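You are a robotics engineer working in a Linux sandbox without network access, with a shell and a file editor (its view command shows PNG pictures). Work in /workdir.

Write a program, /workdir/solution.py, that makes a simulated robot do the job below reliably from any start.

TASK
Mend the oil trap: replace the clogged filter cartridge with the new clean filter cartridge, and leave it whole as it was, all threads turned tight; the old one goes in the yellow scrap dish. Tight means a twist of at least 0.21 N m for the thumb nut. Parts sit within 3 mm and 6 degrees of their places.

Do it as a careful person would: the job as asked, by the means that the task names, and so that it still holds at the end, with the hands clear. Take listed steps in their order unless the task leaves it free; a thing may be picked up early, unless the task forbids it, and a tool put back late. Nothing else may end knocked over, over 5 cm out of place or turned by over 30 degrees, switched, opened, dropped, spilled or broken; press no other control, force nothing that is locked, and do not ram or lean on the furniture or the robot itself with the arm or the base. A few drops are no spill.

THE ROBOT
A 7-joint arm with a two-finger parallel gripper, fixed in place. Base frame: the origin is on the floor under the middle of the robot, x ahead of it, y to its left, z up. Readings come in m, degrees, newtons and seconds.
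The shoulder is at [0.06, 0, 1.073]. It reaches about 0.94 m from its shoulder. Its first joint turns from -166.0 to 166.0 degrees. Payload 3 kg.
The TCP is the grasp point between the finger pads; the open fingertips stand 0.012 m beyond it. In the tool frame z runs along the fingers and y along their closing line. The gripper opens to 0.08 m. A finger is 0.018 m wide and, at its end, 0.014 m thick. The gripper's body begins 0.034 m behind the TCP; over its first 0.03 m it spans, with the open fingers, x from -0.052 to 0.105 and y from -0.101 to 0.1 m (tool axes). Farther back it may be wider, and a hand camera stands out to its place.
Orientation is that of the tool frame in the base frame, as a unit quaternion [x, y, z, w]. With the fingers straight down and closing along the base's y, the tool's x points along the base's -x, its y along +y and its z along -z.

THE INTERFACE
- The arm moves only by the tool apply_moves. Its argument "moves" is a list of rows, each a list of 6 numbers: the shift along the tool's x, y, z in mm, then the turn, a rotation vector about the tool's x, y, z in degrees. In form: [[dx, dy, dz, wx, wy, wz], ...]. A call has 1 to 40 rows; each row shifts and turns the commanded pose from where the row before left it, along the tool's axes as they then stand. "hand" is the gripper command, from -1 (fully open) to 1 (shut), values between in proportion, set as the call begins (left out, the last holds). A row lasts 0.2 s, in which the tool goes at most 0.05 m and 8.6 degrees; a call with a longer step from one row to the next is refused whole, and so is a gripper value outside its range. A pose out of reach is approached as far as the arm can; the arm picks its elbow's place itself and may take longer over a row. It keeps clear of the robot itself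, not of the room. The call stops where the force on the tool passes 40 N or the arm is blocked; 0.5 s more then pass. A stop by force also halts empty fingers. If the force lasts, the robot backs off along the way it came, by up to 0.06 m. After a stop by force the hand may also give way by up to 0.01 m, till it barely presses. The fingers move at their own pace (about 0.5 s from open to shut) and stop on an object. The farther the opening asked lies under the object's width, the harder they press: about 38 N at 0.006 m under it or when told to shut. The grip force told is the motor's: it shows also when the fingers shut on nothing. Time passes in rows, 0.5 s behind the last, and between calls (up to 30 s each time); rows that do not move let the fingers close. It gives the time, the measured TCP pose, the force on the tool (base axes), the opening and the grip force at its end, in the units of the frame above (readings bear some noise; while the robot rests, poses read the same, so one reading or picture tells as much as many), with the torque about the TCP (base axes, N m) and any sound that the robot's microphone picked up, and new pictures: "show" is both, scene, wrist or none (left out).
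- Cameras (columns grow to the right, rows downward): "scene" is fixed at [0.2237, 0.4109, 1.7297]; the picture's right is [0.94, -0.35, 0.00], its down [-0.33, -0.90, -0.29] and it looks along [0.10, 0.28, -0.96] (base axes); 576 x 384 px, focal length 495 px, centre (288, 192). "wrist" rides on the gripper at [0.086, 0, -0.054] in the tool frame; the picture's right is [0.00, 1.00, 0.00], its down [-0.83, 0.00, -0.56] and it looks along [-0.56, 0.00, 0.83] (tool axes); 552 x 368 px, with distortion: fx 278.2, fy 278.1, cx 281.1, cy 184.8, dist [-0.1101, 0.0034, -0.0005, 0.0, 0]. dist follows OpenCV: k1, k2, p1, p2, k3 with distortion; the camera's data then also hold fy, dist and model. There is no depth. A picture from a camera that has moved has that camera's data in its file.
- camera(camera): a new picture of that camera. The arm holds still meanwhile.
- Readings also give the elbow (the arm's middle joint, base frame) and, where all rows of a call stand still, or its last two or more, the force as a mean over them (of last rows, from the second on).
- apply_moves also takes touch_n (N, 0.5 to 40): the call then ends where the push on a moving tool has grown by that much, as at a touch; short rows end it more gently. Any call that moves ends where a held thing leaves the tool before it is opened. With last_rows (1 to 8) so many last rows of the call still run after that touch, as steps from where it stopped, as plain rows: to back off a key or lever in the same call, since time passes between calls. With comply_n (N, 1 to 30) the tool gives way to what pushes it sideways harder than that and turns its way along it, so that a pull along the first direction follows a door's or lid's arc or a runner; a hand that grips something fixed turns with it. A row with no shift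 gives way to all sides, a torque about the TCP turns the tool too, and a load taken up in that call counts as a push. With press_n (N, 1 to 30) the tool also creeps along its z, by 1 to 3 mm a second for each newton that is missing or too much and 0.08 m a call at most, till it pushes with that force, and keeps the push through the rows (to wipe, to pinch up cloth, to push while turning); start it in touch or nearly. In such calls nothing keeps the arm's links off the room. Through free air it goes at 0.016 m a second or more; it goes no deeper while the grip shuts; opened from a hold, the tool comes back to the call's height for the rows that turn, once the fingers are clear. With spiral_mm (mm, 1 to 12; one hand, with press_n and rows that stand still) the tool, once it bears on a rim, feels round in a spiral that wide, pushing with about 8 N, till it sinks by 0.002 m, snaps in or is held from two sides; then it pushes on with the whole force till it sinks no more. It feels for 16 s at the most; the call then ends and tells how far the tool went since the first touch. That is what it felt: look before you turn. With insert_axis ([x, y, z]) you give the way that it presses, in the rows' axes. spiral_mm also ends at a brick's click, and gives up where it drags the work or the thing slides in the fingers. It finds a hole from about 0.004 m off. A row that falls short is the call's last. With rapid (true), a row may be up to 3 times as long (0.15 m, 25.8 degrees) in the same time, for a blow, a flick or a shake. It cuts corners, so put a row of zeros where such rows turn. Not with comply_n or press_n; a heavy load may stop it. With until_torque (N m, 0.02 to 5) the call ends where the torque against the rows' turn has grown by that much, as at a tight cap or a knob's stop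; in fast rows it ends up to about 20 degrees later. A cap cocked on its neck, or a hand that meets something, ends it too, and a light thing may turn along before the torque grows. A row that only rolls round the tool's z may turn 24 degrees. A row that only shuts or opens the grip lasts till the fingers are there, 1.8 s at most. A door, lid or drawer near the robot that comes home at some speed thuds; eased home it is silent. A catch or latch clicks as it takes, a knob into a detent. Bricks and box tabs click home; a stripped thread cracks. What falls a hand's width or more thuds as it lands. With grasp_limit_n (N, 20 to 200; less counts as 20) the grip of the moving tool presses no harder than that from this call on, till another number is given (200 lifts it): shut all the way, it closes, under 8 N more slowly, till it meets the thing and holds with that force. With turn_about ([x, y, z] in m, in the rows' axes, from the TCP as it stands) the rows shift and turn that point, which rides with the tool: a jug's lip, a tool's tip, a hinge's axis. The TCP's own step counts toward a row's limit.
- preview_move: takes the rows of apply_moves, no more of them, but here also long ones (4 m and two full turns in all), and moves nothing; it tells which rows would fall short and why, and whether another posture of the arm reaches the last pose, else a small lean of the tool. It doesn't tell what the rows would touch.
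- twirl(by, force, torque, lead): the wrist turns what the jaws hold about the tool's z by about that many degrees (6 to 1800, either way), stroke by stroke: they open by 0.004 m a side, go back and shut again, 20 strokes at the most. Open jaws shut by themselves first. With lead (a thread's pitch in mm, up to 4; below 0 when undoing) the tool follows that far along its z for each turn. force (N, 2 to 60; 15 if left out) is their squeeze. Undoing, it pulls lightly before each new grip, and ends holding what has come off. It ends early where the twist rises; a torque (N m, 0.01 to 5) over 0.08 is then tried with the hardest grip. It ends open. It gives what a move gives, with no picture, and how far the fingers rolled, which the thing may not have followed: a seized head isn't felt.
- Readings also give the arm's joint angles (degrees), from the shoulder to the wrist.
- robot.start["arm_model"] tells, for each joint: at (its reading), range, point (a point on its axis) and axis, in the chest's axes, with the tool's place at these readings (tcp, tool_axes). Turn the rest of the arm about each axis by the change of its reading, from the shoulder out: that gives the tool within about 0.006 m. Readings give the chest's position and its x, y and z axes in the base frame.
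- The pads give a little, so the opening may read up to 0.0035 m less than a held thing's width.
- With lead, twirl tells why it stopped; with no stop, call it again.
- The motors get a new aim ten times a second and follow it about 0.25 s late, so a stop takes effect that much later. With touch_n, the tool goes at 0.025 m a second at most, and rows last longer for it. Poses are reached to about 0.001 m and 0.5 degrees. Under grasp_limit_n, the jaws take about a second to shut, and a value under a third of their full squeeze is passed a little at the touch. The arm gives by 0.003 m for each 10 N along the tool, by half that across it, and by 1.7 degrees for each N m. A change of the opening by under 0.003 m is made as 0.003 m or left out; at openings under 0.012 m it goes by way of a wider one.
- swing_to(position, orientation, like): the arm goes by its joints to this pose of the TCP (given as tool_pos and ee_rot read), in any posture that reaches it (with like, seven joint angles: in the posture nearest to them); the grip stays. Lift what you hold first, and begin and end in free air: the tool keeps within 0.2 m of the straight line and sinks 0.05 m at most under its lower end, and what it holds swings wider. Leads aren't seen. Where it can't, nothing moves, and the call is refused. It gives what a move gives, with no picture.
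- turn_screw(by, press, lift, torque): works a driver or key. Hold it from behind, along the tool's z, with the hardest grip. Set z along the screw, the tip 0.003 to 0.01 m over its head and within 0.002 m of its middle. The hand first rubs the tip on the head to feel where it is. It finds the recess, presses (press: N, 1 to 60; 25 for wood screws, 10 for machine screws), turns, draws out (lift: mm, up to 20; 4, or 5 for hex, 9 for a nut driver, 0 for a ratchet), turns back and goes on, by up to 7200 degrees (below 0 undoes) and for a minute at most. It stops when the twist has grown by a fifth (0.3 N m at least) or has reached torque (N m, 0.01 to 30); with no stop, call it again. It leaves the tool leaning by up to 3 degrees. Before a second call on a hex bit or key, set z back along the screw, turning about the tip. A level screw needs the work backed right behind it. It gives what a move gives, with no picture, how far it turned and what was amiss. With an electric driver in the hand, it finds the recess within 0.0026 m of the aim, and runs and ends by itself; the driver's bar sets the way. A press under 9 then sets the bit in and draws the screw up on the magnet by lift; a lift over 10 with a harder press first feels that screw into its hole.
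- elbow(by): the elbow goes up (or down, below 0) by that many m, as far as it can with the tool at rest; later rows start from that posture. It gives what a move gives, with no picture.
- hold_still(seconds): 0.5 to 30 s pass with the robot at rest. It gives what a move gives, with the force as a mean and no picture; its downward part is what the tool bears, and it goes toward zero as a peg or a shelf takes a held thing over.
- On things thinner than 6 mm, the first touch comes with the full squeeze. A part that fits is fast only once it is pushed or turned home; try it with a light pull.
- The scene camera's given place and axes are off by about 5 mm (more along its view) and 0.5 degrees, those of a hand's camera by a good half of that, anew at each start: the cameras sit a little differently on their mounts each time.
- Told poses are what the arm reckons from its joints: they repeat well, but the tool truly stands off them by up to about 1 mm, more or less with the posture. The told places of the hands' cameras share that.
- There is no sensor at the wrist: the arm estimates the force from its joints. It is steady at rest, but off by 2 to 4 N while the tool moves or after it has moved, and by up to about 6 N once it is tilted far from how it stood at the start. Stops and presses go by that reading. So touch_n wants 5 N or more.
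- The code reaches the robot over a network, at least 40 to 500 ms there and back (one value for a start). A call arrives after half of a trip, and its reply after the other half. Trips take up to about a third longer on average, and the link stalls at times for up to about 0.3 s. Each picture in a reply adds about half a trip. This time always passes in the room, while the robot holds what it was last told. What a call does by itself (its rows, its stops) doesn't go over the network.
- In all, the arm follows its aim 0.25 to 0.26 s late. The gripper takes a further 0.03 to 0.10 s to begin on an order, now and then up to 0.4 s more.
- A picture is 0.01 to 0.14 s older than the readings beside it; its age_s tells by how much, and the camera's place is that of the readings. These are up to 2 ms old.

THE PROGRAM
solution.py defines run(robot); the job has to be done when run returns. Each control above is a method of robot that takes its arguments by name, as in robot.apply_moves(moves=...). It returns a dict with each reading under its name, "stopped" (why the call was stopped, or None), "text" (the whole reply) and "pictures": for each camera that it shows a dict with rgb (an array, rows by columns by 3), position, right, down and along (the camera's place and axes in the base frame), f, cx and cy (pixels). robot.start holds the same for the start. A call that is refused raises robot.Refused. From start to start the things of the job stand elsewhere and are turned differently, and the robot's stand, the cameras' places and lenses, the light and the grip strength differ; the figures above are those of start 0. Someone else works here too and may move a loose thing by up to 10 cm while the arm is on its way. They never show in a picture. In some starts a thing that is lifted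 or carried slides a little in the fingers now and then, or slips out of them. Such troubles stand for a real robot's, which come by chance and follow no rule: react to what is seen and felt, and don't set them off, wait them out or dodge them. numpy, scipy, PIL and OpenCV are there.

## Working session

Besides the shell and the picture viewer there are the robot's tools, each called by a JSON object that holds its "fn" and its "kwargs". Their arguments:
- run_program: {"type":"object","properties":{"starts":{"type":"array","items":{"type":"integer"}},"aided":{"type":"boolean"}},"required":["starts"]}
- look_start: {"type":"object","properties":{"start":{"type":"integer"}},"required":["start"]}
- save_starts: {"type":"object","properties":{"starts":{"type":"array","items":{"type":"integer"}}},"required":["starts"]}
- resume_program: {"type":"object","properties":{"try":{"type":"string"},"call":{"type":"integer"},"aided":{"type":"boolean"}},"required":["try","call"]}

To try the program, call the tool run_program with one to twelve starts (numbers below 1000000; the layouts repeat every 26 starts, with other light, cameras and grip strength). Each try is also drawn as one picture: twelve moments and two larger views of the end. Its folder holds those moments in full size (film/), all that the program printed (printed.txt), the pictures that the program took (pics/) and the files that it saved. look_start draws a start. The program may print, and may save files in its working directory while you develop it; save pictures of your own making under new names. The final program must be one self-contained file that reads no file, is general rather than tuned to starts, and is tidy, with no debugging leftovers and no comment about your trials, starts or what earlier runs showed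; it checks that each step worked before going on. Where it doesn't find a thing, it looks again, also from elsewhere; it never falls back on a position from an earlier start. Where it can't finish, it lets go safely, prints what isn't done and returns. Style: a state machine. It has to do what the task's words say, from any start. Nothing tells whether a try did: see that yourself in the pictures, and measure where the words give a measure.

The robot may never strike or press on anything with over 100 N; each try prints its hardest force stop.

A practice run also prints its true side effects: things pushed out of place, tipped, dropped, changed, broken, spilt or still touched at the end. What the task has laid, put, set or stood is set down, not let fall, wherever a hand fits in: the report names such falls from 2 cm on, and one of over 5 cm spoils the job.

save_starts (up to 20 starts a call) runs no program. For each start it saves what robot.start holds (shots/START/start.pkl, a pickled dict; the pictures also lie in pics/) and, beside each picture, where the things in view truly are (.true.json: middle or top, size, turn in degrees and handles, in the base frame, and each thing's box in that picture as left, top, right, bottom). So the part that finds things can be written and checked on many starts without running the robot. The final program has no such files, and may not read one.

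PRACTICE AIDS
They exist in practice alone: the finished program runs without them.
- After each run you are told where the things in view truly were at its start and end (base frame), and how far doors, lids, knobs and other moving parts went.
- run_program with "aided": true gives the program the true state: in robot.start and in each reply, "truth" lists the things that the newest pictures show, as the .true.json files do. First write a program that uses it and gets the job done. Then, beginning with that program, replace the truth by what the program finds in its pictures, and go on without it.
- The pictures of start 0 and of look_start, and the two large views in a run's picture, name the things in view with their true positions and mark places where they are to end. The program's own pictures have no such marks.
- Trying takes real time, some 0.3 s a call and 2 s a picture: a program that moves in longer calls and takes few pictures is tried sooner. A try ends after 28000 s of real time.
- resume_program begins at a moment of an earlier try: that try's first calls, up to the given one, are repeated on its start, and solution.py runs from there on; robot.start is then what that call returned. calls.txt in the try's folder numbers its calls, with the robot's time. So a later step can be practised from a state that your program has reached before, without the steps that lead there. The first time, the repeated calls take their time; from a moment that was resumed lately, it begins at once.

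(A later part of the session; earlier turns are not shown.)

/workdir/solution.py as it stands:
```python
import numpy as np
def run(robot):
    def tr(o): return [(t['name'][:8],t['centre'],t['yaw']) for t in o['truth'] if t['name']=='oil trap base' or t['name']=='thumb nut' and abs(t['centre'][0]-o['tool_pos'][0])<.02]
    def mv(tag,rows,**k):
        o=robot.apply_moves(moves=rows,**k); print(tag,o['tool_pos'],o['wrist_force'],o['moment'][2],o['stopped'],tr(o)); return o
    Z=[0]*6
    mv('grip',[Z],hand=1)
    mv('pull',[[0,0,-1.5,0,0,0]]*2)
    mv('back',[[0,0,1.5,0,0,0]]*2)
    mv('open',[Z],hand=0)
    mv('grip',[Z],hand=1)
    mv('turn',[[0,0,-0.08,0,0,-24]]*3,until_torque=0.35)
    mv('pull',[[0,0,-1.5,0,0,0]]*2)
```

```bash
cd /workdir && cat src/g_eyes.py
```

```text
# ------------------------------------------------------------------ the eyes

SURROUNDINGS = Solid(0, 0, (0.39, 0.21), at=(0, -0.025))  # where things are looked for, in the board's frame
ROLLING_ROOM = 0.05  # a thing that has fallen is looked for so much farther out
SEARCH_STEP = 2.5  # px between the poses that a search tries
WIDE_STEP = 0.004  # the least distance between them in a wide search
BOARD_BRIGHTNESS = (80, 120)  # grey levels of the board for which the paints are made
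SURE, FOUND = 0.85, 0.6  # shares of a shape's crisp support: no need to look further; enough to go by


class Eyes:
    """Finds the things in the cameras' pictures and notes their poses."""

    def __init__(self, robot, arm, bench):
        self.robot, self.arm, self.bench = robot, arm, bench
        self.corrections = {"scene": np.eye(4), "wrist": np.eye(4)}  # of the cameras' told places
        self.gains = {"scene": 1.0, "wrist": 1.0}
        self.depth_doubt = 0.006  # of the hand's camera, until it is calibrated

    def view(self, camera="wrist"):
        view = View(self.robot.camera(camera=camera)["pictures"][camera])
        view.pose = view.pose @ self.corrections[camera]
        view.gain = self.gains[camera] = self.gain_for(view) or self.gains[camera]
        return view

    def gain_for(self, view):
        """The gain that gives the board its usual brightness; None where too little of it shows."""
        if self.bench.board.pose is None:
            return None
        pixels = view.project(carry(self.bench.board.pose, BOARD.spots))
        if view.covers(pixels).sum() < 16:
            return None
        light = np.percentile(view.sample(pixels[None, view.covers(pixels)])[..., 1], 40) + 1
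        return float(np.clip(light, *BOARD_BRIGHTNESS) / light)

    def blockers(self, view, thing):
        """What may stand between a camera and a thing: the other things, and the hand or its fingers."""
        rides = close_by(view.pose, self.arm.pose, 0.15, np.inf)
        hand = Shape(finger_solids(self.arm.width)) if rides else hand_shape(FULL_OPENING)
        return [(hand, self.arm.pose), *self.bench.others(thing)]

    def best(self, view, thing, poses, spread, axes=np.eye(3), wary=False):
        """Support, as a share of a crisp one, and pose of the best fit that begins at one of the poses."""
        fits, shape = [(0.0, None)], self.bench.whole(thing)
        for pose in poses:
            yaws = not shape.round or lean(pose) > 45
            support, pose = settle(view, shape, pose, np.multiply(spread, (1, 1, 1, 1, 1, yaws)), axes,
                                   self.blockers(view, thing))
            if wary and thing.shape in (CLEAN, CLOGGED, BOWL):
                support *= view.stands_out(shape, inverse(view.pose) @ pose[None])[0]
            fits.append((support, pose))
        support, pose = max(fits, key=lambda pair: pair[0])
        return support / shape.crisp, pose

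    def match_board(self, view):
        ray = view.pose[:3, 2]
        centre = view.pose[:3, 3] + ray * (BOARD_TOP - view.pose[2, 3]) / ray[2]
        rough = likeliest(view, BOARD, posed(grid(centre, 0.6, 0.02), yawed(range(0, 180, 6))), 5, 0.07, False)
        poses = [pose for near in rough for pose in likeliest(
            view, BOARD, posed(grid(near[:3, 3], 0.04, 0.004), yawed(range(-10, 11), near[:3, :3])), 1)]
        return self.best(view, self.bench.board, poses, (0.01, 0.01, 0, 0, 0, 3))

    def find_board(self, view):
        fits = []
        for gain in (1.0, 0.6, 1.6):
            view.gain = gain
            fits.append(self.match_board(view))
        support, pose = max(fits, key=lambda pair: pair[0])
        if support < FOUND:
            return False
        self.bench.board.put(pose if pose[:3, 1] @ (pose[:3, 3] - SHOULDER) > 0 else pose @ upright(0, 0, 0, 180))
        view.gain = self.gain_for(view) or 1.0
        self.bench.mat_views.append(view)
        return True

    def stances(self, view, thing, centre, step, swing):
        """For each way in which a thing can rest: its attitudes, and how high its middle then is."""
        shape = thing.shape
        if not shape.round:
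            turns = np.arange(-swing, swing, np.degrees(step / shape.span))
            return [(yawed(turns, np.eye(3) if thing.pose is None else turn("z", bearing(thing.pose[:3, 0]))),
                     shape.middle[2])]
        stances = [([np.eye(3)], shape.middle[2])]
        if shape in (CLEAN, CLOGGED) or shape is BOWL and (thing.fallen or thing.lying):
            turns = bearing(view.pose[:3, 3] - centre) + np.arange(-90, 90, np.degrees(step / shape.middle[2]))
            stances.append((yawed(turns, LYING), shape.span))
        return stances

    def search(self, view, thing, centre, reach, swing=90):
        """Support and pose of the best match for a thing at rest within reach of a point."""
        bench, shape, wide = self.bench, self.bench.whole(thing), reach > 0.05
        fine = SEARCH_STEP * length(view.pose[:3, 3] - centre) / view.focal[0]
        step = max(fine, WIDE_STEP * wide)
        points = grid(centre, reach, step)
        points[:, 2] = bench.floor(points, thing)
        points = points[SURROUNDINGS.beside(carry(inverse(bench.board.pose), points)) < ROLLING_ROOM * thing.fallen]
        others = [other for other in bench.things if other.pose is not None and other is not bench.dish
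                  and other.holder is not self.arm and not other.is_part_of(thing)]
        hand, tool = self.blockers(view, thing)[0]
        into = inverse(tool)
        points = points[~(hand.hides(carry(into, points + shape.middle), carry(into, view.pose[:3, 3]), 0.005) & wide)]
        for other in others * (thing is not bench.trap):
            middles, eye = (carry(inverse(other.pose), point) for point in (points + shape.middle, view.pose[:3, 3]))
            points = points[(other.shape.distance(middles) > 0.005) & ~(other.shape.hides(middles, eye) & wide)]
        doubt = self.depth_doubt * (fine < 0.003)
        points = np.vstack([points + UP * height for height in np.unique(np.arange(-2, 3) * doubt * (not wide))])
        coarse = view.shrunk(fine / step)
        poses = [self.same_way(thing, pose) for attitudes, height in self.stances(view, thing, centre, step, swing)
                 for pose in likeliest(coarse, shape, posed(points + UP * height, attitudes) @ frame(-shape.middle),
                                       *((12, shape.span / 4) if wide else (4,)))
                 if all(gap(shape, pose, other.shape, other.pose) > -0.004 for other in others)]
        return self.best(view, thing, poses, (0.005, 0.005, doubt, 0, 0, 5), wary=wide)

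    def spot(self, view, thing, centre=None, reach=0.13, least=FOUND):
        """Looks for a thing where it was and, unless it is plainly there, round about; gives the support, or 0."""
        fits = [(0.0, None)]
        if thing.pose is not None:
            starts = [frame(shift) @ thing.pose for shift in grid(0, 0.003 * thing.shape.glass, 0.002)]
            fits.append(self.best(view, thing, starts, (0.003, 0.003, self.depth_doubt, 0, 0, 2)))
            if fits[-1][0] < SURE or self.depth_doubt:
                fits.append(self.search(view, thing, thing.middle, 0.02, 8))
        if max(support for support, _ in fits) < (FOUND if thing.shape.glass else SURE):
            fits.append(self.search(view, thing, thing.middle if centre is None else centre, reach))
        support, pose = max(fits, key=lambda pair: pair[0])
        if support < least:
            return 0.0
        thing.put(pose)
        return support

    def same_way(self, thing, pose):
        """A lying thing's top is the end that it was, or the end that points away from where it has toppled."""
        if lean(pose) < 45:
            return pose
        origin = next(place for place in (thing.fallen_at, thing.pose, self.bench.board.pose) if place is not None)
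        top = origin[:3, 2] if lean(origin) > 45 else carry(pose, thing.shape.middle) - origin[:3, 3]
        return pose if pose[:3, 2] @ top > 0 else pose @ frame(2 * thing.shape.middle, turn("x", 180))

    def see_held(self, view, thing):
        """Notes how a thing sits in the fingers. Its weight may have drawn it down; that it has been knocked askew
        is believed only where nothing else fits."""
        if thing.shape.glass:
            return
        tool, spread = self.arm.pose, (0.0005, 0.0005, 0.0015, 0.3, 0.5, 0.3)
        sunk = posed(np.outer(np.arange(-0.002, 0.018, 0.001), -tool[2, :3] * (1, 0, 1)), [np.eye(3)])
        shifts = product(0.8 * thing.shape.span * np.linspace(-1, 1, 61), [0], np.arange(-0.006, 0.018, 0.001))
        askew = posed(np.array(list(shifts)), [turn("y", angle) for angle in range(-24, 25, 2)])
        support, pose = self.best(view, thing, [thing.pose], spread, tool[:3, :3])
        for changes, least in ((sunk, FOUND), (askew, SURE)):
            if changes is sunk or support < SURE:
                starts = likeliest(view, thing.shape, tool @ changes @ thing.local, 3, 0.002)
                other_support, other_pose = self.best(view, thing, starts, spread, tool[:3, :3])
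                if other_support > max(least, support + 0.08):
                    support, pose = other_support, other_pose
        if support >= FOUND:
            thing.put(pose, self.arm)

    def see_seated(self, view, part):
        """Whether a part shows where it is thought to sit on the trap."""
        support, pose = self.best(view, part, [part.pose], (0.001, 0.001, 0.001, 0, 0, 1))
        return support >= FOUND and close_by(pose, part.pose, 0.003)

    def see_fallen_in(self, view, part):
        """Whether a fallen part shows on its seat or caught a little above it; notes where."""
        trap = self.bench.trap
        seat = trap.pose @ part.seat
        starts = [raised(seat, height) for height in np.arange(0, 0.02, 0.0035)]
        support, pose = self.best(view, part, starts, (0.002, 0.002, 0.002, 0, 0, 1))
        if support < FOUND or length((pose - seat)[:2, 3]) > 0.006:
            return False
        part.put(pose, trap)
        return True

    def gauge(self, looks, nut):
        """Where a nut is on its stud, from views on different sides of it; None if it does not show."""
        def placed(view):
            return lambda x: inverse(view.pose) @ frame(x) @ nut.pose

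        sightings = [Sighting(view, NUT, placed(view), [(shape, inverse(view.pose) @ pose) for shape, pose in blockers])
                     for view, blockers in looks]
        fits = []
        for start in 0.0025 * np.vstack([np.zeros(3), np.eye(3), -np.eye(3)]):
            shift = fit(sightings, [0.003] * 3, (6, 4, 2, 2), start)
            fits.append((np.mean([sighting.support(shift) for sighting in sightings]), shift))
        support, shift = max(fits, key=lambda pair: pair[0])
        return frame(shift) @ nut.pose if support >= FOUND * NUT.crisp else None

    def calibrate(self, looks):
        """Finds how the hand's camera really sits, from views of the trap and where each of them puts it."""
        trap = self.bench.trap
        slopes = np.vstack([np.hstack([-view.pose[:3, :3], np.eye(3)[:, :2]]) for view, _ in looks])
        rough = np.linalg.lstsq(slopes, np.concatenate([pose[:3, 3] - UP * BOARD_TOP for _, pose in looks]), None)[0]
        start = upright(*rough[3:], BOARD_TOP, bearing(trap.pose[:3, 0]))

        def block(x):
            return start @ upright(x[6], x[7], 0, x[8])

        def placed(view):
            return lambda x: inverse(view.pose @ nudge(x[:6])) @ block(x)

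        sightings = [Sighting(view, self.bench.whole(trap), placed(view)) for view, _ in looks]
        x = fit(sightings, [0.005] * 3 + [0.3] * 3 + [0.003, 0.003, 2], (8, 6, 4, 3, 2, 2), np.r_[rough[:3], [0] * 6])
        if min(sighting.support(x) for sighting in sightings) < FOUND * BASE.crisp:
            return False
        self.corrections["wrist"] = self.corrections["wrist"] @ nudge(x[:6])
        self.depth_doubt = 0.0
        trap.put(block(x))
        for view, _ in looks:
            view.pose = view.pose @ nudge(x[:6])
            self.bench.mat_views.append(view)
        return True

    def align_scene(self, shift):
        """Moves the scene camera, and what it has found, by its error."""
        view = self.bench.mat_views[0]
        self.corrections["scene"] = self.corrections["scene"] @ frame(view.pose[:3, :3].T @ shift)
        view.pose = frame(shift) @ view.pose
        for thing in (self.bench.board, self.bench.dish, self.bench.clean):
            if thing.pose is not None:
                thing.put(frame(shift) @ thing.pose)
```

```bash
cd /workdir && cat src/h_hand.py src/i_nuts.py
```

```text
# -------------------------------------------------------------- the handling

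CLEAR_HEIGHT = BOARD_TOP + 0.14  # what travels above this passes over everything on the board
LOOKOUT_HEIGHT = BOARD_TOP + 0.27
GUARD_FORCE, TOUCH_FORCE, RUBBING_FORCE, DRAGGING_FORCE = 11, 7, 10, 7
SPIRAL_RADIUS = 0.004
WIDTH_TOLERANCE, REST_TOLERANCE, HOME_TOLERANCE = 0.005, 0.005, 0.0025


class Handling:
    """Picks things up, sets them down and seats them; it looks before each of these and checks after it."""

    def __init__(self, robot):
        self.arm, self.bench = Arm(robot), Bench()
        self.eyes = Eyes(robot, self.arm, self.bench)

    @property
    def held(self):
        return next((thing for thing in self.bench.things if thing.holder is self.arm), None)

    def grasps(self, thing):
        return abs(self.arm.width - thing.width) < WIDTH_TOLERANCE

    def check_hold(self):
        if self.held and not self.grasps(self.held):
            raise Trouble(f"the {self.held.name} has slipped out of the fingers")

    def hover(self, tool, height=CLEAR_HEIGHT):
        """The pose, raised where needed so that the hand and what it holds are above a height."""
        lowest = underside(hand_shape(FULL_OPENING), tool)
        if self.held:
            lowest = min(lowest, underside(self.held.shape, tool @ self.held.local))
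        return raised(tool, max(0.0, height - lowest))

    def travel(self, goal):
        """Goes straight up until all is clear, and then to a pose that is just as clear."""
        clear = self.hover(self.arm.aim)
        self.arm.go(*[clear] * (not close_by(clear, self.arm.aim)), goal)
        self.check_hold()

    def withdraw(self, height=CLEAR_HEIGHT):
        """Goes straight up with care, from wherever the hand has come to be."""
        self.arm.aim = self.arm.pose
        self.arm.feel(self.hover(self.arm.aim, height), 2 * GUARD_FORCE)

    def straighten(self, aside=0):
        """Brings the arm into its plain posture, well above the things, pointing at the board or aside of it."""
        self.withdraw(LOOKOUT_HEIGHT)
        if close_by(self.hover(self.arm.pose, LOOKOUT_HEIGHT), self.arm.pose, 0.03):
            toward = self.arm if self.bench.board.pose is None else self.bench.board
            self.arm.straighten(azimuth(toward.pose[:3, 3]) + aside)

    def descend(self, goal):
        """Moves over a pose, and comes straight down to it with care."""
        self.arm.go(raised(goal, self.arm.aim[2, 3] - goal[2, 3]))
        touched = self.arm.feel(goal, GUARD_FORCE)
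        self.check_hold()
        if touched:
            raise Trouble("something is in the way of the hand")

    def lookout(self, point, roll):
        """A high pose of the tool from which the hand's camera sees all round a point."""
        axes = tool_axes(azimuth(point) + roll)
        return drawn_in(self.hover(frame(point + 0.09 * axes[:, 0], axes), LOOKOUT_HEIGHT))

    def look_down(self, thing, point, roll):
        self.travel(self.lookout(point, roll))
        return self.eyes.spot(self.eyes.view(), thing, point, 0.15)

    def seek(self, thing):
        """Looks for a thing from above, first where it was and then all over the board and round it. A doubtful
        sighting counts once a look from another side bears it out."""
        last = thing.pose
        views = [] if last is None else [(thing.middle, roll) for roll in (0, 110, -80)]
        tiles = carry(self.bench.board.pose, [(x, y, 0) for x in (0, 0.25, -0.25) for y in (-0.11, 0.08)])
        for point, roll in views + [(point, 0) for point in tiles]:
            support = self.look_down(thing, point, roll)
            if support >= SURE and not thing.shape.glass:
                return
            if support:
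                seen = thing.middle
                if self.look_down(thing, seen, 0 if roll else 110) and length(thing.middle - seen) < 0.01:
                    return
            thing.put(last)
        raise Trouble(f"the {thing.name} is not to be found")

    def reach_round(self, thing, grips):
        """Brings the open fingers round a thing, with the first of the grips; follows it if it has been moved."""
        sighted = thing.holder or thing
        self.arm.fingers(thing.opening)
        for _ in range(4):
            grip = next(iter(grips()), None)
            if grip is None:
                raise Trouble(f"the hand cannot get at the {thing.name}")
            self.travel(drawn_in(self.hover(grip)))
            if not self.eyes.spot(self.eyes.view(), sighted):
                self.seek(sighted)
            elif close_by(self.bench.grip_like(thing, grip), grip):
                grip = self.bench.grip_like(thing, grip)
                self.descend(grip)
                if thing.holder is None and thing is not self.bench.trap and not thing.shape.glass:
                    self.eyes.spot(self.eyes.view(), thing, least=SURE)
                if close_by(self.bench.grip_like(thing, grip), grip, 0.005):
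                    return
        raise Trouble(f"the {thing.name} does not stay where it is seen")

    def clasp(self, thing):
        """Shuts the fingers on a thing, which that brings between their middles."""
        self.arm.fingers(0, thing.squeeze)
        if not self.grasps(thing):
            self.arm.fingers(thing.opening)
            raise Trouble(f"the fingers have missed the {thing.name}")
        thing.put(thing.pose, self.arm)
        thing.local[1, 3] -= carry(thing.local, thing.shape.middle)[1]
        thing.fallen_at = None

    def pick(self, thing, grips=None):
        """Takes a thing up, unless it is in the hand already; a part is drawn off the trap with care."""
        if self.held is thing:
            return
        mounted = thing.holder is self.bench.trap
        self.reach_round(thing, grips or (lambda: self.bench.grips(thing)))
        self.clasp(thing)
        if mounted and self.arm.feel(raised(self.arm.aim, 0.03), GUARD_FORCE + 2):
            raise Trouble(f"the {thing.name} does not come off")

    def line_up(self, thing, goals, target=None):
        """Carries a held thing over the first of the goals that it can be brought to, and sees it and the target
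        in one picture. Gives the goal and the tool's pose for it."""
        for _ in range(4):
            ways = ((goal, tool) for goal in goals()
                    for tool in self.bench.holds(thing, thing.local, goal, roll_of(self.arm.pose))[:1])
            goal, tool = next(ways, (None, None))
            if goal is None:
                raise Trouble(f"the {thing.name} cannot be brought to its place as it is held")
            self.travel(drawn_in(self.hover(tool)))
            goal = self.aim_anew(thing, goal, target)
            if goal is None:
                self.seek(target)
            elif close_by(self.bench.hold_like(thing, goal, tool), tool):
                return goal, self.bench.hold_like(thing, goal, tool)
        raise Trouble(f"the {thing.name} cannot be lined up with its place")

    def aim_anew(self, thing, goal, target):
        """Sees how a thing is held, and gives the goal as the target now stands; None if that does not show."""
        view = self.eyes.view()
        self.eyes.see_held(view, thing)
        if target is None:
            return goal
        local = inverse(target.pose) @ goal
        return target.pose @ local if self.eyes.spot(view, target) else None

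    def lower(self, thing, goal, tool):
        """Lowers a held thing until it touches, or clearly below the goal; gives how far above the goal it is."""
        self.arm.go(raised(tool, self.arm.aim[2, 3] - tool[2, 3]))
        self.arm.feel(raised(tool, -0.009), TOUCH_FORCE, slow=0.017)
        self.check_hold()
        return (thing.pose - goal)[2, 3]

    def let_go(self, thing, pose, holder=None):
        """Opens the fingers, rises, and sees that the thing has stayed behind."""
        in_hand, thing.outlined = thing.local, False
        self.arm.fingers(thing.opening)
        thing.put(pose, holder)
        self.travel(self.hover(self.arm.aim))
        view = self.eyes.view()
        if holder is None and self.eyes.spot(view, thing) \
                or holder and self.eyes.spot(view, holder) and self.eyes.see_seated(view, thing):
            return
        self.arm.fingers(0, thing.squeeze)
        if self.grasps(thing):
            thing.holder, thing.local = self.arm, in_hand
            raise Trouble(f"the {thing.name} has stuck to a finger")
        self.arm.fingers(thing.opening)
        self.seek(holder or thing)
        if holder and not self.eyes.see_seated(self.eyes.view(), thing):
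            self.trace(thing)
            raise Trouble(f"the {thing.name} has not stayed in its place")

    def set_down(self, thing, goals, target=None):
        """Sets a held thing down at a goal; glass may touch early, having slid in the fingers unseen."""
        goal, tool = self.line_up(thing, goals, target)
        if not -REST_TOLERANCE < self.lower(thing, goal, tool) < REST_TOLERANCE + 0.015 * thing.shape.glass:
            self.bench.blocked.append((thing.shape, goal))
            raise Trouble(f"the {thing.name} does not come to rest at its place")
        self.let_go(thing, goal)

    def park(self, thing, lying=False):
        self.set_down(thing, lambda: self.bench.parking(thing, lying))

    def carry_trap(self, place):
        """Carries the whole trap by its bar straight to a place, just above the board."""
        arm, trap = self.arm, self.bench.trap
        self.pick(trap, lambda: (grip for grip in self.bench.grips(trap)
                                 if in_reach(place @ inverse(trap.pose) @ grip)))
        tool = place @ inverse(trap.pose) @ arm.pose
        arm.send(arm.rows_through([raised(arm.aim, 0.013), raised(tool, 0.013)], 0.008))
        self.check_hold()
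        arm.send(rows_between(arm.aim, raised(arm.aim, -0.013), 0.002))
        self.let_go(trap, upright(*trap.pose[:2, 3], place[2, 3], bearing(trap.pose[:3, 0])))

    def drag(self, thing):
        """Draws a thing that the fingers cannot get round into the open, pressing on it with one of their tips."""
        arm, start = self.arm, thing.pose
        touch, place = self.bench.way_out(thing)
        arm.fingers(FULL_OPENING)
        self.travel(drawn_in(self.hover(touch)))
        if self.eyes.spot(self.eyes.view(), thing) and close_by(thing.pose, start, 0.004, np.inf):
            touch = frame((thing.pose - start)[:3, 3]) @ touch
            self.descend(raised(touch, 0.008))
            if arm.feel(raised(touch, -0.005), TOUCH_FORCE, slow=0.013):
                arm.send(rows_between(arm.aim, frame((place - start)[:3, 3]) @ arm.aim, 0.004),
                         press_n=DRAGGING_FORCE, insert_axis=(-touch[2, :3]).tolist())
                thing.put(place)
            self.withdraw()
        if not self.eyes.spot(self.eyes.view(), thing):
            self.seek(thing)

    def shift(self, thing):
        """Moves a thing to a better place; a lying one is stood up there if the grip allows it."""
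        bench = self.bench
        if thing.holder is None and next(bench.grips(thing), None) is None:
            return self.drag(thing)
        self.pick(thing, lambda: thing.lying and bench.standing_grips(thing) or bench.grips(thing))
        self.park(thing, lying=thing.shape.round and next(bench.parking(thing), None) is None)

    def fetch(self, thing, goals):
        """Takes a thing with a grip that can bring it to one of the goals, if need be by way of free places."""
        def serves(held):
            return any(self.bench.holds(thing, held, goal) for goal in goals())

        def grips():
            return (grip for grip in self.bench.grips(thing) if serves(inverse(grip) @ thing.pose))

        for _ in range(4):
            if serves(thing.local) if self.held is thing else next(grips(), None) is not None:
                break
            self.shift(thing)
        self.pick(thing, grips)

    def trace(self, thing):
        """Finds a thing that has slipped out of the fingers: back on the trap, or lying about."""
        trap, last = self.bench.trap, thing.pose
        thing.put(upright(*thing.middle[:2], BOARD_TOP, bearing(last[:3, 0])))
        thing.fallen_at = None if thing is trap else thing.pose
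        self.arm.fingers(thing.opening)
        self.travel(self.hover(self.arm.aim))
        if thing.seat is not None and length((trap.pose @ thing.seat - last)[:2, 3]) < 0.03:
            view = self.eyes.view()
            if self.eyes.spot(view, trap) and self.eyes.see_fallen_in(view, thing):
                return
        self.seek(thing)

    def put_down_here(self, thing):
        """Lowers what the hand holds until something bears it, and lets go of it there."""
        depth = underside(thing.shape, thing.pose) - BOARD_TOP + 0.02
        if not self.arm.feel(raised(self.arm.aim, -depth), TOUCH_FORCE, slow=0.03):
            raise Trouble(f"nothing bears the {thing.name}")
        thing.put(thing.pose)
        self.arm.fingers(thing.opening)

    def rub_home(self, part, goal):
        """Presses a part that has met a rim, and rubs it round in a widening spiral; tells whether it sank home."""
        start, angles = self.arm.aim, np.arange(0, 1441, 36)
        home = min(goal[2, 3] + HOME_TOLERANCE, part.pose[2, 3] - 0.002)
        path = [frame(SPIRAL_RADIUS * angle / angles[-1] * turn("z", angle)[:, 0]) @ start for angle in angles]
        rows = [row_between(*pair) for pair in zip(path, path[1:])]
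        for first in range(0, len(rows), 4):
            self.arm.send(rows[first:first + 4], press_n=RUBBING_FORCE, insert_axis=(-start[2, :3]).tolist())
            self.check_hold()
            if part.pose[2, 3] < home:
                self.arm.send([STILL] * 2, press_n=RUBBING_FORCE / 2, insert_axis=(-start[2, :3]).tolist())
                return True
        return False

    def seat(self, part, entry, rest=0.0, push=0):
        """Puts a part on the trap. Above its seat, it first meets the trap at entry and comes to lie at rest."""
        trap = self.bench.trap

        def goals():
            return [raised(trap.pose @ part.seat, rest)]

        if part.holder is trap and not part.fallen:
            return
        self.fetch(part, goals)
        goal, tool = self.line_up(part, goals, trap)
        self.descend(raised(tool, entry - rest + 0.01))
        goal = self.aim_anew(part, goal, trap)
        if goal is None or not close_by(self.bench.hold_like(part, goal, tool), tool):
            raise Trouble(f"the {part.name} is no longer over its seat")
        height = self.lower(part, goal, self.bench.hold_like(part, goal, tool))
        if height < -REST_TOLERANCE or height > HOME_TOLERANCE and not self.rub_home(part, goal):
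            self.withdraw()
            self.park(part)
            raise Trouble(f"the {part.name} has not gone home, and is to be gripped afresh")
        if push:
            self.arm.feel(raised(self.arm.aim, -0.012), push - TOUCH_FORCE, slow=0.012)
        self.let_go(part, goal, trap)


# ------------------------------------------------------------------ the nuts

STROKE_ROLLS = (-75, 165)  # a stroke turns the hand from one of these rolls to the other
STROKE = STROKE_ROLLS[1] - STROKE_ROLLS[0]
# N m, all above the 0.21 asked for. Where the fingers slip on a tight nut, the next one is tried.
CHECKING_TORQUES = (0.27, 0.24, 0.24, 0.225, 0.225)
TIGHTENING_TORQUES = (0.3, 0.3, 0.3, *CHECKING_TORQUES)


def height_of(nut):
    """How far above its seat a nut is on its stud."""
    return (nut.local - nut.seat)[2, 3]


class Threads:
    """Turns the thumb nuts stroke by stroke, and follows their height with the hand's camera."""

    def __init__(self, handling):
        self.handling = handling
        self.arm, self.bench, self.eyes = handling.arm, handling.bench, handling.eyes
        self.seats_gauged = set()
        self.centred = True  # whether the last stroke ran true

    def reach_round(self, nut, roll):
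        self.handling.reach_round(nut, lambda: [self.bench.grip(nut, azimuth(nut.middle) + roll, 0)])

    def swing(self, nut, roll):
        """Opens the fingers and turns them round the nut."""
        self.arm.fingers(nut.width + 0.012, then=self.arm.rolling(roll - self.arm.roll))

    def gauge(self, nut, rolls):
        """Measures a nut from both ends of a stroke, and centres the fingers on it."""
        looks = []
        for roll in rolls:
            self.swing(nut, roll)
            view = self.eyes.view()
            looks.append((view, self.eyes.blockers(view, nut)))
        pose = self.eyes.gauge(looks, nut)
        if pose is None:
            raise Trouble(f"the {nut.name} does not show on its stud")
        shift = (pose - nut.pose)[:3, 3]
        self.bench.trap.put(frame(shift * (1, 1, 0)) @ self.bench.trap.pose)
        nut.local = raised(nut.local, shift[2])
        if nut.name not in self.seats_gauged:
            self.seats_gauged.add(nut.name)
            nut.seat = nut.local
        self.arm.go(self.bench.grip_like(nut, self.arm.aim))

    def stroke(self, nut, degrees, press=0.0):
        """Grips the nut and turns it, anticlockwise from above, along its thread."""
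        rise, push = degrees / 360 * THREAD_PITCH, [[0.0, 0.0, 1000 * press, 0.0, 0.0, 0.0]] * bool(press)
        free = self.arm.fingers(0, then=push + self.arm.rolling(degrees, rise) + list(np.negative(push).tolist()))
        if not free or not self.handling.grasps(nut):
            self.arm.fingers(nut.opening)
            raise Trouble(f"the {nut.name} does not turn")
        nut.local = raised(nut.local, rise)
        self.centred = length((self.arm.pose - self.arm.aim)[:2, 3]) < 0.002

    def comes_off(self, nut):
        """Grips the nut and pulls lightly; if it follows, it is in the hand."""
        self.arm.fingers(0)
        start, gripping = self.arm.aim, self.arm.pose
        self.arm.send(rows_between(start, raised(start, 0.003), 0.002))
        if (self.arm.pose - gripping)[2, 3] > 0.0022 and self.handling.grasps(nut):
            nut.holder, nut.local, nut.fallen_at = self.arm, inverse(gripping) @ nut.pose, None
            return True
        self.arm.send(rows_between(self.arm.aim, start, 0.002))
        return False

    def undo(self, nut):
        """Turns a nut off its stud and ends with it in the hand."""
        self.reach_round(nut, STROKE_ROLLS[1])
        for count in range(18):
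            if count % 3 and self.centred:
                self.swing(nut, STROKE_ROLLS[0])
            else:
                self.gauge(nut, STROKE_ROLLS[::-1])
            if height_of(nut) > THREAD_LENGTH - THREAD_PITCH / 4 and self.comes_off(nut):
                return
            self.stroke(nut, STROKE)
        self.arm.fingers(nut.opening)
        raise Trouble(f"the {nut.name} does not come off its thread")

    def run_down(self, nut, height):
        """Turns a nut down its stud to a height above its seat; it is pressed until the thread has taken."""
        self.reach_round(nut, STROKE_ROLLS[0])
        taken = False
        for count in range(24):
            if count % 3 and self.centred and taken:
                self.swing(nut, STROKE_ROLLS[1])
            else:
                self.gauge(nut, STROKE_ROLLS)
                taken = height_of(nut) < THREAD_LENGTH - THREAD_PITCH / 2
            degrees = (height_of(nut) - height) / THREAD_PITCH * 360
            if degrees > 20:
                self.stroke(nut, -min(degrees, STROKE), 0.0 if taken else 0.0015)
            if degrees <= STROKE:
                return self.arm.fingers(nut.opening)
        self.arm.fingers(nut.opening)
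        raise Trouble(f"the {nut.name} does not go down its thread")

    def tighten(self, nut, torques):
        """Turns a nut on until the wrist feels one of the torques."""
        for torque in torques:
            self.reach_round(nut, STROKE_ROLLS[0])
            self.gauge(nut, STROKE_ROLLS)
            reply = self.arm.robot.twirl(by=180, lead=1000 * THREAD_PITCH, torque=torque, force=15)
            self.arm.note(reply)
            self.handling.withdraw()
            self.swing(nut, np.clip(self.arm.roll, *STROKE_ROLLS))
            if "rose to the torque" in reply["text"] and height_of(nut) < 2 * THREAD_PITCH:
                nut.local = nut.seat
                return
        raise Trouble(f"the {nut.name} has not come tight")
```

```bash
cd /workdir && cat src/j_job.py; cat dev/drop.py; cat dev/r.py
```

```text
# ------------------------------------------------------------------- the job

STUD_REACH = 0.797  # the upright hand can turn a nut up to this far from the shoulder
ATTEMPTS = 5  # at each step


class State(Enum):
    SURVEY = "find the things"
    CALIBRATE = "measure the trap"
    READY_CARTRIDGE = "stand the clean cartridge within reach"
    BRING_TRAP_NEAR = "bring the trap within reach"
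    UNDO_NUTS = "take off the thumb nuts"
    LIFT_BAR = "take off the clamp bar"
    LIFT_BOWL = "take off the bowl"
    SCRAP_CLOGGED = "put the clogged cartridge in the scrap dish"
    FIT_CLEAN = "fit the clean cartridge"
    FIT_BOWL = "fit the bowl"
    FIT_BAR = "fit the clamp bar"
    FIT_NUTS = "screw on the thumb nuts"
    TIGHTEN = "tighten the thumb nuts"
    PUT_TRAP_BACK = "put the trap back"
    INSPECT = "check the work"
    RECOVER = "recover"
    GIVE_UP = "give up"
    DONE = "done"


STEPS = list(State)[:list(State).index(State.RECOVER)]


class Job:
    """The state machine. Each state has a method of its name, which gives the next state."""

    def __init__(self, robot):
        self.robot, self.handling = robot, Handling(robot)
        self.arm, self.bench, self.eyes = self.handling.arm, self.handling.bench, self.handling.eyes
        self.threads = Threads(self.handling)
        self.state = self.step = State.SURVEY
        self.failures = dict.fromkeys(STEPS, 0)
        self.trap_in_scene = self.trap_home = None

    def advance(self):
        if self.state in STEPS:
            self.step = self.state
        try:
            self.state = getattr(self, self.state.name.lower())()
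        except (Trouble, self.robot.Refused) as trouble:
            print(f"Trying to {self.step.value}: {trouble}.")
            self.failures[self.step] += 1
            self.state = State.RECOVER if self.failures[self.step] < ATTEMPTS else State.GIVE_UP

    def survey(self):
        bench, eyes = self.bench, self.eyes
        self.arm.note(self.robot.hold_still(seconds=0.5))
        self.arm.aim = self.arm.pose
        for aside in (0, -40, 40):
            if aside:
                self.handling.straighten(aside)
            view = eyes.view("scene")
            if bench.board.pose is not None or eyes.find_board(view):
                for thing in (bench.trap, bench.dish, bench.clean):
                    if thing.pose is None:
                        eyes.spot(view, thing, bench.board.middle, 0.4)
            if all(thing.pose is not None for thing in bench.things):
                break
        if bench.board.pose is None:
            raise Trouble("the board is not to be found")
        self.trap_in_scene = bench.trap.pose
        return State.CALIBRATE

    def calibrate(self):
        trap, looks = self.bench.trap, []
        self.arm.fingers(FULL_OPENING)
        self.handling.straighten()
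        if trap.pose is None:
            self.handling.seek(trap)
        for roll in (-60, 60, 175):
            self.handling.travel(drawn_in(frame((*trap.middle[:2], BOARD_TOP + 0.172),
                                                tool_axes(azimuth(trap.middle) + roll))))
            view = self.eyes.view()
            if not self.eyes.spot(view, trap):
                self.handling.seek(trap)
                raise Trouble("the trap is not where it was")
            looks.append((view, trap.pose))
        if not self.eyes.calibrate(looks):
            raise Trouble("the views of the trap do not agree")
        if self.trap_in_scene is not None and close_by(trap.pose, self.trap_in_scene, 0.025):
            self.eyes.align_scene((trap.pose - self.trap_in_scene)[:3, 3] * (1, 1, 0))
        self.trap_in_scene = None
        for thing in (self.bench.dish, self.bench.clean):
            if thing.pose is None:
                self.handling.seek(thing)
        return State.READY_CARTRIDGE

    def ready_cartridge(self):
        for _ in range(4):
            if self.handling.held is None and self.bench.handy(self.bench.clean):
                return State.BRING_TRAP_NEAR
            self.handling.shift(self.bench.clean)
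        raise Trouble("the clean cartridge does not come to stand")

    def bring_trap_near(self):
        bench = self.bench
        if self.trap_home is None:
            self.trap_home = bench.trap.pose
        if bench.stud_reach(bench.trap.pose) > STUD_REACH:
            self.handling.carry_trap(bench.trap_place())
        if bench.stud_reach(bench.trap.pose) > STUD_REACH:
            raise Trouble("a thumb nut is still out of reach")
        return State.UNDO_NUTS

    def undo_nuts(self):
        for nut in self.bench.nuts:
            if nut.holder is self.bench.trap:
                self.threads.undo(nut)
            if nut.holder is self.arm:
                self.handling.park(nut)
        return State.LIFT_BAR

    def take_off(self, part):
        if part.holder is not None:
            self.handling.pick(part)
            self.handling.park(part)

    def lift_bar(self):
        self.take_off(self.bench.bar)
        return State.LIFT_BOWL

    def lift_bowl(self):
        self.take_off(self.bench.bowl)
        return State.SCRAP_CLOGGED

    def scrapped(self):
        bench = self.bench
        return bench.clogged.holder is None and bench.inside(bench.dish, bench.clogged.middle) > 0.015

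    def scrap_clogged(self):
        bench = self.bench
        if not self.scrapped():
            self.handling.fetch(bench.clogged, bench.dish_places)
            self.handling.set_down(bench.clogged, bench.dish_places, bench.dish)
        if not self.scrapped():
            raise Trouble("the clogged cartridge is not in the dish")
        return State.FIT_CLEAN

    def fit_clean(self):
        self.handling.seat(self.bench.clean, entry=0.018, push=20)
        return State.FIT_BOWL

    def fit_bowl(self):
        self.handling.seat(self.bench.bowl, entry=BLOCK_TOP - RECESS_FLOOR)
        return State.FIT_BAR

    def fit_bar(self):
        self.handling.seat(self.bench.bar, entry=STUD_TOP - BAR_SEAT)
        return State.FIT_NUTS

    def fit_nuts(self):
        for nut in self.bench.nuts[::-1]:
            self.handling.seat(nut, entry=STUD_TOP - NUT_SEAT, rest=THREAD_LENGTH)
            if height_of(nut) > 0.0005:
                self.threads.run_down(nut, 0.00025)
        return State.TIGHTEN

    def tighten(self):
        for nut in self.bench.nuts:
            self.threads.tighten(nut, TIGHTENING_TORQUES)
        self.threads.tighten(self.bench.nuts[0], CHECKING_TORQUES)
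        return State.PUT_TRAP_BACK

    def put_trap_back(self):
        trap = self.bench.trap
        if not close_by(trap.pose, self.trap_home, 0.01, 6) and self.bench.way_is_free(trap, self.trap_home):
            self.handling.carry_trap(self.trap_home)
        return State.INSPECT

    def inspect(self):
        bench, handling = self.bench, self.handling
        for thing in (bench.dish, bench.clogged):
            handling.seek(thing)
        if not self.scrapped():
            self.step = State.SCRAP_CLOGGED
            raise Trouble("the clogged cartridge is no longer in the dish")
        handling.seek(bench.trap)
        view = self.eyes.view()
        for part in (bench.bar, *bench.nuts):
            if not self.eyes.see_seated(view, part):
                raise Trouble(f"the {part.name} does not show in its place")
        print("The oil trap is mended, and the clogged cartridge is in the scrap dish.")
        return State.DONE

    def recover(self):
        """Takes stock after a mishap, and goes back to the step that it came in."""
        handling, held = self.handling, self.handling.held
        self.arm.aim = self.arm.pose
        if held and not handling.grasps(held):
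            handling.trace(held)
        elif held is self.bench.trap:
            handling.put_down_here(held)
        if self.arm.cramped:
            handling.straighten()
        handling.withdraw()
        return self.step

    def give_up(self):
        """Sets down what the hand holds, draws the hand back, and tells what is left to do."""
        handling, held = self.handling, self.handling.held
        self.arm.aim = self.arm.pose
        for set_down in [handling.shift] * 2 * (held is not self.bench.trap) + [handling.put_down_here]:
            with suppress(Trouble, self.robot.Refused):
                if handling.held and handling.grasps(held):
                    set_down(held)
        with suppress(self.robot.Refused):
            if not (handling.held and handling.grasps(held)):
                self.arm.fingers(max(self.arm.width, self.bench.nuts[0].opening))
            handling.withdraw(LOOKOUT_HEIGHT)
        print("Not done:", "; ".join(step.value for step in STEPS[STEPS.index(self.step):]) + ".")
        return State.DONE


def run(robot):
    job = Job(robot)
    while job.state is not State.DONE:
        job.advance()

# practice only: lets go during carries, to exercise the recovery; the nuts are only set on, not screwed down
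DROPS=[]; _go=Arm.go; RNG=[]
def go(s,*poses,step=0.035):
    job=Dev.job; held=job.handling.held
    if not RNG: RNG.append(np.random.default_rng(int(abs(sum(job.robot.start['joint angles']))*10)+int(job.robot.start['pictures']['scene']['rgb'].sum())%9973))
    rng=RNG[0]
    if held and held is not job.bench.trap and job.state is job.step and len(DROPS)<4 and (held.name,job.step) not in DROPS:
        rows=s.rows_through(poses,step)
        if len(rows)>6 and len(poses)>1 and rng.random()<(0.25 if held.shape in (NUT,BAR) else 0.45):
            DROPS.append((held.name,job.step)); lift=len(rows_between(s.aim,poses[0],step))
            k=lift if rng.random()<0.65 else int(rng.integers(lift,len(rows)+1)); a=rng.uniform(0,6.28); t=rng.uniform(0,3)
            tilt=[0,0,0,t*np.cos(a),t*np.sin(a),0]
            s.send(rows[:k]+[tilt]*2); s.send([STILL],hand=-1); job.robot.hold_still(seconds=1); job.robot.camera(camera='scene')
            I=inverse(job.bench.trap.pose)
            print('DROPPED',held.name,'over',(carry(I,held.middle)*1e3).round(),'->',*[f"{(carry(I,t['centre'])*1e3).round()} tilt {t['tilt']}" for t in Dev.truth if t['name']==TRUE[held.name]])
            s.send([[-x for x in tilt]]*2); raise Trouble('let go')
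    return _go(s,*poses,step=step)
Arm.go=go
Threads.run_down=lambda *a: None
"offline replay: J,v = at('020_start3', 18)"
import sys,os,subprocess; sys.path.insert(0,'/workdir/dev')
import pickle,glob,json,time,numpy as np,cv2
src=''.join(open(f).read() for f in sorted(glob.glob('/workdir/src/*.py')))+open('/workdir/dev/hooks.py').read()
exec(compile(src,'prog','exec'),globals())
print=_print
np.set_printoptions(precision=2,suppress=True,linewidth=200)
class FakeRobot:
    start=dict(tool_pos=[0,0,1],ee_rot=[0,1,0,0],width=0.08); start['joint angles']=[0]*7
    class Refused(Exception): pass
def at(run,n):
    d=f'/workdir/runs/{run}'; s=pickle.load(open(f'{d}/v_{n:03d}.pkl','rb')); J=Dev.job=Job(FakeRobot()); restore(J,s,d); Dev.truth=s['truth']
    vs=[r[0] for r in raw(run) if r[1]=="camera"]; f=sorted(glob.glob(f"{d}/pics/*.json"),key=lambda f:int(os.path.basename(f).split("_")[0]))[vs.index(n)-len(vs)]
    P=json.load(open(f)); P['rgb']=cv2.imread(f[:-4]+'png')[:,:,::-1]
    v=View(P); v.raw=P['rgb']; v.told=v.pose.copy(); v.pose=v.pose@J.eyes.corrections[s['camera']]; v.truth=s['truth']
    return J,v
def views(run): return sorted(int(os.path.basename(f)[2:-4]) for f in glob.glob(f'/workdir/runs/{run}/v_*.pkl'))
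def true_pose(thing):
    ts=[t for t in Dev.truth if t['name']==TRUE[thing.name]]
    if not ts: return None
    t=min(ts,key=lambda t:length(thing.middle-t.get('centre',t.get('top'))))
    return upright(*(np.array(t['centre'])-thing.shape.middle),t['yaw'])
def draw(sightings,x,scale=3,im=None):
    v=sightings[0].view
    if im is None: im=cv2.resize(v.raw[:,:,::-1].copy(),None,fx=scale,fy=scale,interpolation=cv2.INTER_CUBIC)
    for s in sightings:
        m=s.misfit(x); px=s.view.pixels(carry(s.placed(x),s.points))
        for p,e,t in zip(px,m,s.trust):
            cv2.circle(im,tuple(int(round(c*16)) for c in (p+0.5)*scale-0.5),16,(0,255,0) if abs(e)<0.7 and t>0.4 else (0,255,255) if abs(e)<1.5 and t>0.2 else (0,0,255),-1,cv2.LINE_AA,4)
    return im
def overlay(v,shape,pose,bl=(),scale=3,im=None):
    I=inverse(v.pose); s=Sighting(v,shape,lambda x:I@pose,[(a,I@b) for a,b in bl]); s.measure(0,2)
    return draw([s],0,scale,im=im)
def cut(im,v,p,r=70,scale=3):
    c=np.clip(v.project(np.array(p)),r,[v.rgb.shape[1]-r,v.rgb.shape[0]-r]).astype(int)
    return im[(c[1]-r)*scale:(c[1]+r)*scale,(c[0]-r)*scale:(c[0]+r)*scale]
def sheet(ims,cols,out='/tmp/a.png'):
    H=max(i.shape[0] for i in ims);W=max(i.shape[1] for i in ims)
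    ims=[np.pad(i,((0,H-i.shape[0]),(0,W-i.shape[1]),(0,0))) for i in ims]
    while len(ims)%cols: ims.append(ims[0]*0)
    cv2.imwrite(out,np.vstack([np.hstack(ims[i:i+cols]) for i in range(0,len(ims),cols)]))
@cache
def raw(run):
    f=open(f'/workdir/runs/{run}/raw.pk','rb'); out=[]
    while True:
        try: out.append(pickle.load(f))
        except EOFError: return out
```

```bash
cd /workdir && cat dev/hooks.py dev/mk.py dev/ed.py dev/lg; ls runs | tail -30; df -h /workdir | tail -1
```

```text
# ---------------------------------------------------------------- DEV HOOKS
import pickle, time, os, traceback
np.set_printoptions(precision=1, suppress=True, linewidth=200)
TRUE = {'scrap dish': 'yellow scrap dish', 'oil trap': 'oil trap base', 'clean cartridge': 'clean filter cartridge',
        'clogged cartridge': 'clogged filter cartridge', 'bowl': 'trap bowl', 'clamp bar': 'clamp bar',
        'first thumb nut': 'thumb nut', 'second thumb nut': 'thumb nut'}
class Dev: n = 0; t = 0; truth = []; job = None; last = {}; pic = None
def log(*a):
    with open('log.txt', 'a') as f: print(f'[{Dev.n} {Dev.t:.0f}]', *a, file=f)
def resid(thing, pose=None):
    pose = thing.pose if pose is None else pose
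    ts = [t for t in Dev.truth if t['name'] == TRUE.get(thing.name)]
    if pose is None or not ts: return 'at %s' % (None if pose is None else pose[:3, 3] * 1e3)
    m = carry(pose, thing.shape.middle)
    if 'top' in ts[0]: m = pose[:3, 3] + UP * DISH_FLOOR
    t = min(ts, key=lambda t: length(m - t.get('centre', t.get('top'))))
    e = (m - t.get('centre', t.get('top'))) * 1e3
    s = f"err {e} tilt {lean(pose):.1f}/{t.get('tilt')}"
    if not thing.shape.round: s += f" dyaw {wrap(bearing(pose[:3, 0]) - t['yaw'], 180):.1f}"
    if thing.shape is NUT: s += f" yaw {t['yaw']}"
    if thing.holder is Dev.job.arm: s += f" tool-err {Dev.job.arm.pose[:3, :3].T @ e} local {thing.local[:3, 3] * 1e3}"
    return s
def snapshot(job):
    b = job.bench
    things = {t.name: dict({k: v for k, v in vars(t).items() if k in ('local', 'seat', 'fallen_at', 'outlined')},
                           holder=None if t.holder is None else getattr(t.holder, 'name', 'arm')) for t in b.things + [b.board]}
    plain = lambda o: {k: v for k, v in vars(o).items() if v is None or isinstance(v, (np.ndarray, float, int, set, str))}
    return dict(things=things, corr=dict(job.eyes.corrections), eyes=plain(job.eyes), arm=plain(job.arm), job=plain(job),
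                threads=plain(job.threads), state=job.state.name, step=job.step.name, truth=Dev.truth, n=Dev.n)
def restore(job, s, folder):
    b = job.bench; by = {t.name: t for t in b.things + [b.board]}; by['arm'] = job.arm; by[None] = None
    for name, d in s['things'].items(): vars(by[name]).update(dict(d, holder=by[d['holder']]))
    job.eyes.corrections = dict(s['corr'])
    for o, k in ((job.eyes, 'eyes'), (job.arm, 'arm'), (job, 'job'), (job.threads, 'threads')): vars(o).update(s[k])
    job.state, job.step = State[s['state']], State[s['step']]
    if os.path.exists(folder + '/mat.pkl'):
        for picture, pose in pickle.load(open(folder + '/mat.pkl', 'rb')):
            v = View(picture); v.pose = pose; v.picture = picture; b.mat_views.append(v)
def watch(o):
    "logs true things that are not where the program thinks"
    b, arm = Dev.job.bench, Dev.job.arm
    if Dev.job.eyes.depth_doubt or 'tool_pos' not in o: return
    tool = frame(o['tool_pos'], Rotation.from_quat(o['ee_rot']).as_matrix())
    for thing in b.things:
        ts = [t for t in Dev.truth if t['name'] == TRUE[thing.name]]
        if thing.pose is None or not ts: continue
        carried = thing.holder is arm or thing.holder is not None and thing.holder.holder is arm
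        if carried and thing.holder is not arm: continue
        pose = tool @ thing.local if carried else thing.pose
        m = carry(pose, thing.shape.middle) if thing is not b.dish else pose[:3, 3] + UP * DISH_FLOOR
        t = min(ts, key=lambda t: length(m - t.get('centre', t.get('top'))))
        e = (t.get('centre', t.get('top')) - m) * 1e3
        if thing.shape is NUT and len(ts) < 2 and length(e) > 30: continue
        now = np.r_[tool[:3, :3].T @ e if carried else e, t.get('tilt', 0) - lean(pose)]
        was = Dev.last.get(thing.name, np.zeros(4))
        if length(now - was) > (2.2 if carried else 4) and length(now) > 2.2: log('!! TRUE', thing.name, 'in hand' if carried else 'at rest', now, t.get('centre'), t.get('tilt'), t.get('yaw'))
        if length(now - was) > (2.2 if carried else 4): Dev.last[thing.name] = now
class Proxy:
    def __init__(s, robot): s.robot, s.start, s.Refused = robot, robot.start, robot.Refused
    def __getattr__(s, name):
        def call(**kw):
            Dev.n += 1
            try: o = getattr(s.robot, name)(**kw)
            except s.Refused as e: log('REFUSED', name, e); raise
            Dev.t = o.get('time_s', Dev.t); Dev.truth = o.get('truth', Dev.truth)
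            with open('raw.pk', 'ab') as f: pickle.dump((Dev.n, name, kw, {k: v for k, v in o.items() if k != 'pictures'}), f)
            watch(o)
            if name == 'camera': Dev.pic = o['pictures'][kw['camera']]
            else:
                std = ('time_s', 'tool_pos', 'ee_rot', 'wrist_force', 'moment', 'width', 'grip_force', 'joint angles', 'elbow', 'chest position', 'chest axes', "joints allow a turn about the tool's z of", 'mean force', 'truth', 'stops so far')
                rows = kw.pop('moves', [])
                log('  .', name[:5], len(rows), np.sum(rows, 0) if rows else '', {k: np.round(v, 2).tolist() for k, v in kw.items()}, '->', np.array(o.get('tool_pos', 0)) * 1e3, 'F', o.get('wrist_force'), 'w', o.get('width'),
                    [l[:150] for l in o['text'].split('\n') if l.split(':')[0] not in std])
            return o
        return call
def hook(cls, name, describe):
    inner = getattr(cls, name)
    def outer(self, *a, **k):
        t0 = time.process_time(); r = inner(self, *a, **k); d = describe(self, r, *a, **k)
        if d is not None: log(name, d, '(%.1fs)' % (time.process_time() - t0))
        return r
    setattr(cls, name, outer)
def saved(eyes, view, camera='wrist'):
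    view.picture = Dev.pic
    pickle.dump(dict(snapshot(Dev.job), camera=camera), open(f'v_{Dev.n:03d}.pkl', 'wb'))
def bested(eyes, r, view, thing, *a, **k): Dev.last.setdefault('best', []).append(round(float(r[0]), 2))
def supports(): return Dev.last.pop('best', [])
def install():
    hook(Eyes, 'view', saved); hook(Eyes, 'best', bested)
    hook(Eyes, 'spot', lambda s, r, view, thing, *a, **k: f'{thing.name} {r:.2f} {supports()} {resid(thing)}')
    hook(Eyes, 'see_held', lambda s, r, view, thing: f'{thing.name} {r} {supports()} {resid(thing)}')
    hook(Eyes, 'see_seated', lambda s, r, view, thing, *a: f'{thing.name} {r} {supports()} {resid(thing)}')
    hook(Eyes, 'calibrate', lambda s, r, looks: f'{r} {np.array(row_between(np.eye(4), s.corrections["wrist"])).round(2).tolist()} {resid(s.bench.trap)}')
    hook(Threads, 'gauge', lambda s, r, nut, *a: f'{nut.name} height {height_of(nut) * 1e3:.2f} {resid(nut)}')
    hook(Handling, 'clasp', lambda s, r, thing: f'{thing.name} w {s.arm.width} {resid(thing)}')
    hook(Handling, 'lower', lambda s, r, thing, *a: f'{thing.name} above {r * 1e3:.1f} {resid(thing)}')
    hook(Handling, 'let_go', lambda s, r, thing, *a: f'{thing.name} {resid(thing)}')
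    hook(Handling, 'seek', lambda s, r, thing, *a: f'{thing.name} {resid(thing)}')
def run(robot):
    install(); Dev.truth = robot.start.get('truth', []); t0 = time.time()
    job = Dev.job = Job(Proxy(robot)); mats = 0
    if RESUME and robot.start['time_s'] > 0:
        s = pickle.load(open(RESUME, 'rb')); restore(job, s, os.path.dirname(RESUME)); Dev.n = s['n']
    try:
        while job.state is not State.DONE and job.state.name != STOP:
            log('=====', job.state.name); pickle.dump(snapshot(job), open(f'st_{Dev.n:03d}_{job.state.name}.pkl', 'wb'))
            if len(job.bench.mat_views) != mats:
                mats = len(job.bench.mat_views); pickle.dump([(v.picture, v.pose) for v in job.bench.mat_views], open('mat.pkl', 'wb'))
            job.advance()
    except Exception:
        print(traceback.format_exc()[-900:]); log(traceback.format_exc())
    print(f'calls {Dev.n} sim {Dev.t:.0f}s real {time.time() - t0:.0f}s cpu {time.process_time():.0f}s')
_print = print
def print(*a, **k):
    if 'file' not in k: log('PRINT', *a)
    _print(*a, **k)
"usage: mk.py [resume=runs/..../st_x.pkl] [stop=STATE] [extra=file.py] | final"
import sys,glob,os
src=''.join(open(f).read() for f in sorted(glob.glob('/workdir/src/*.py')))
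open('/workdir/core.py','w').write(src)
o=dict(a.split('=') for a in sys.argv[1:] if '=' in a)
if 'final' not in sys.argv:
    r=o.get('resume'); r=r and os.path.abspath(glob.glob(r)[0])
    src+=open('/workdir/dev/hooks.py').read()+f"\nRESUME={r!r}\nSTOP={o.get('stop')!r}\n"
    if 'extra' in o: src+=open(o['extra']).read()
compile(src,'s','exec'); open('/workdir/solution.py','w').write(src); print(len(src.split('\n')),'lines')
def sub(f,a,b,n=1):
    f='/workdir/'+(f if '.' in f else 'src/'+f+'.py'); s=open(f).read(); assert s.count(a)>=1,(f,a); assert n==0 or s.count(a)==1,('many',f,a); open(f,'w').write(s.replace(a,b))
def between(f,a,b,new):
    "replace from the start of a up to (not including) b; b=None: to the end"
    f='/workdir/'+(f if '.' in f else 'src/'+f+'.py'); s=open(f).read(); assert s.count(a)==1,(f,a,s.count(a)); i=s.index(a); j=len(s) if b is None else s.index(b,i+1); open(f,'w').write(s[:i]+new+s[j:])
#!/bin/bash
# lg run from to [all]
awk -v a=$2 -v b=$3 -v all=$4 '{n=substr($1,2)+0} n>=a && n<=b && (all!="" || $3!=".")' /workdir/runs/$1/log.txt | sed -e 's/  */ /g' -e 's/tilt 0.0\/0 //' -e 's/ ([0-9.]*s)$//' -e "s/'grasp_limit_n'/gl/" -e 's/ \[\]$//' -e 's/thumb nut/nut/' | cut -c1-${W:-200}
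043_start25
044_start33
045_start24
046_start25
047_start25
048_start300
048_start301
048_start302
048_start303
048_start304
048_start305
048_start306
048_start307
048_start308
048_start309
048_start310
048_start311
049_start312
049_start313
049_start314
049_start315
049_start316
049_start317
049_start318
049_start319
049_start320
049_start321
049_start322
049_start323
050_start323
/dev/vda        252G  4.8G   77G   6% /
```

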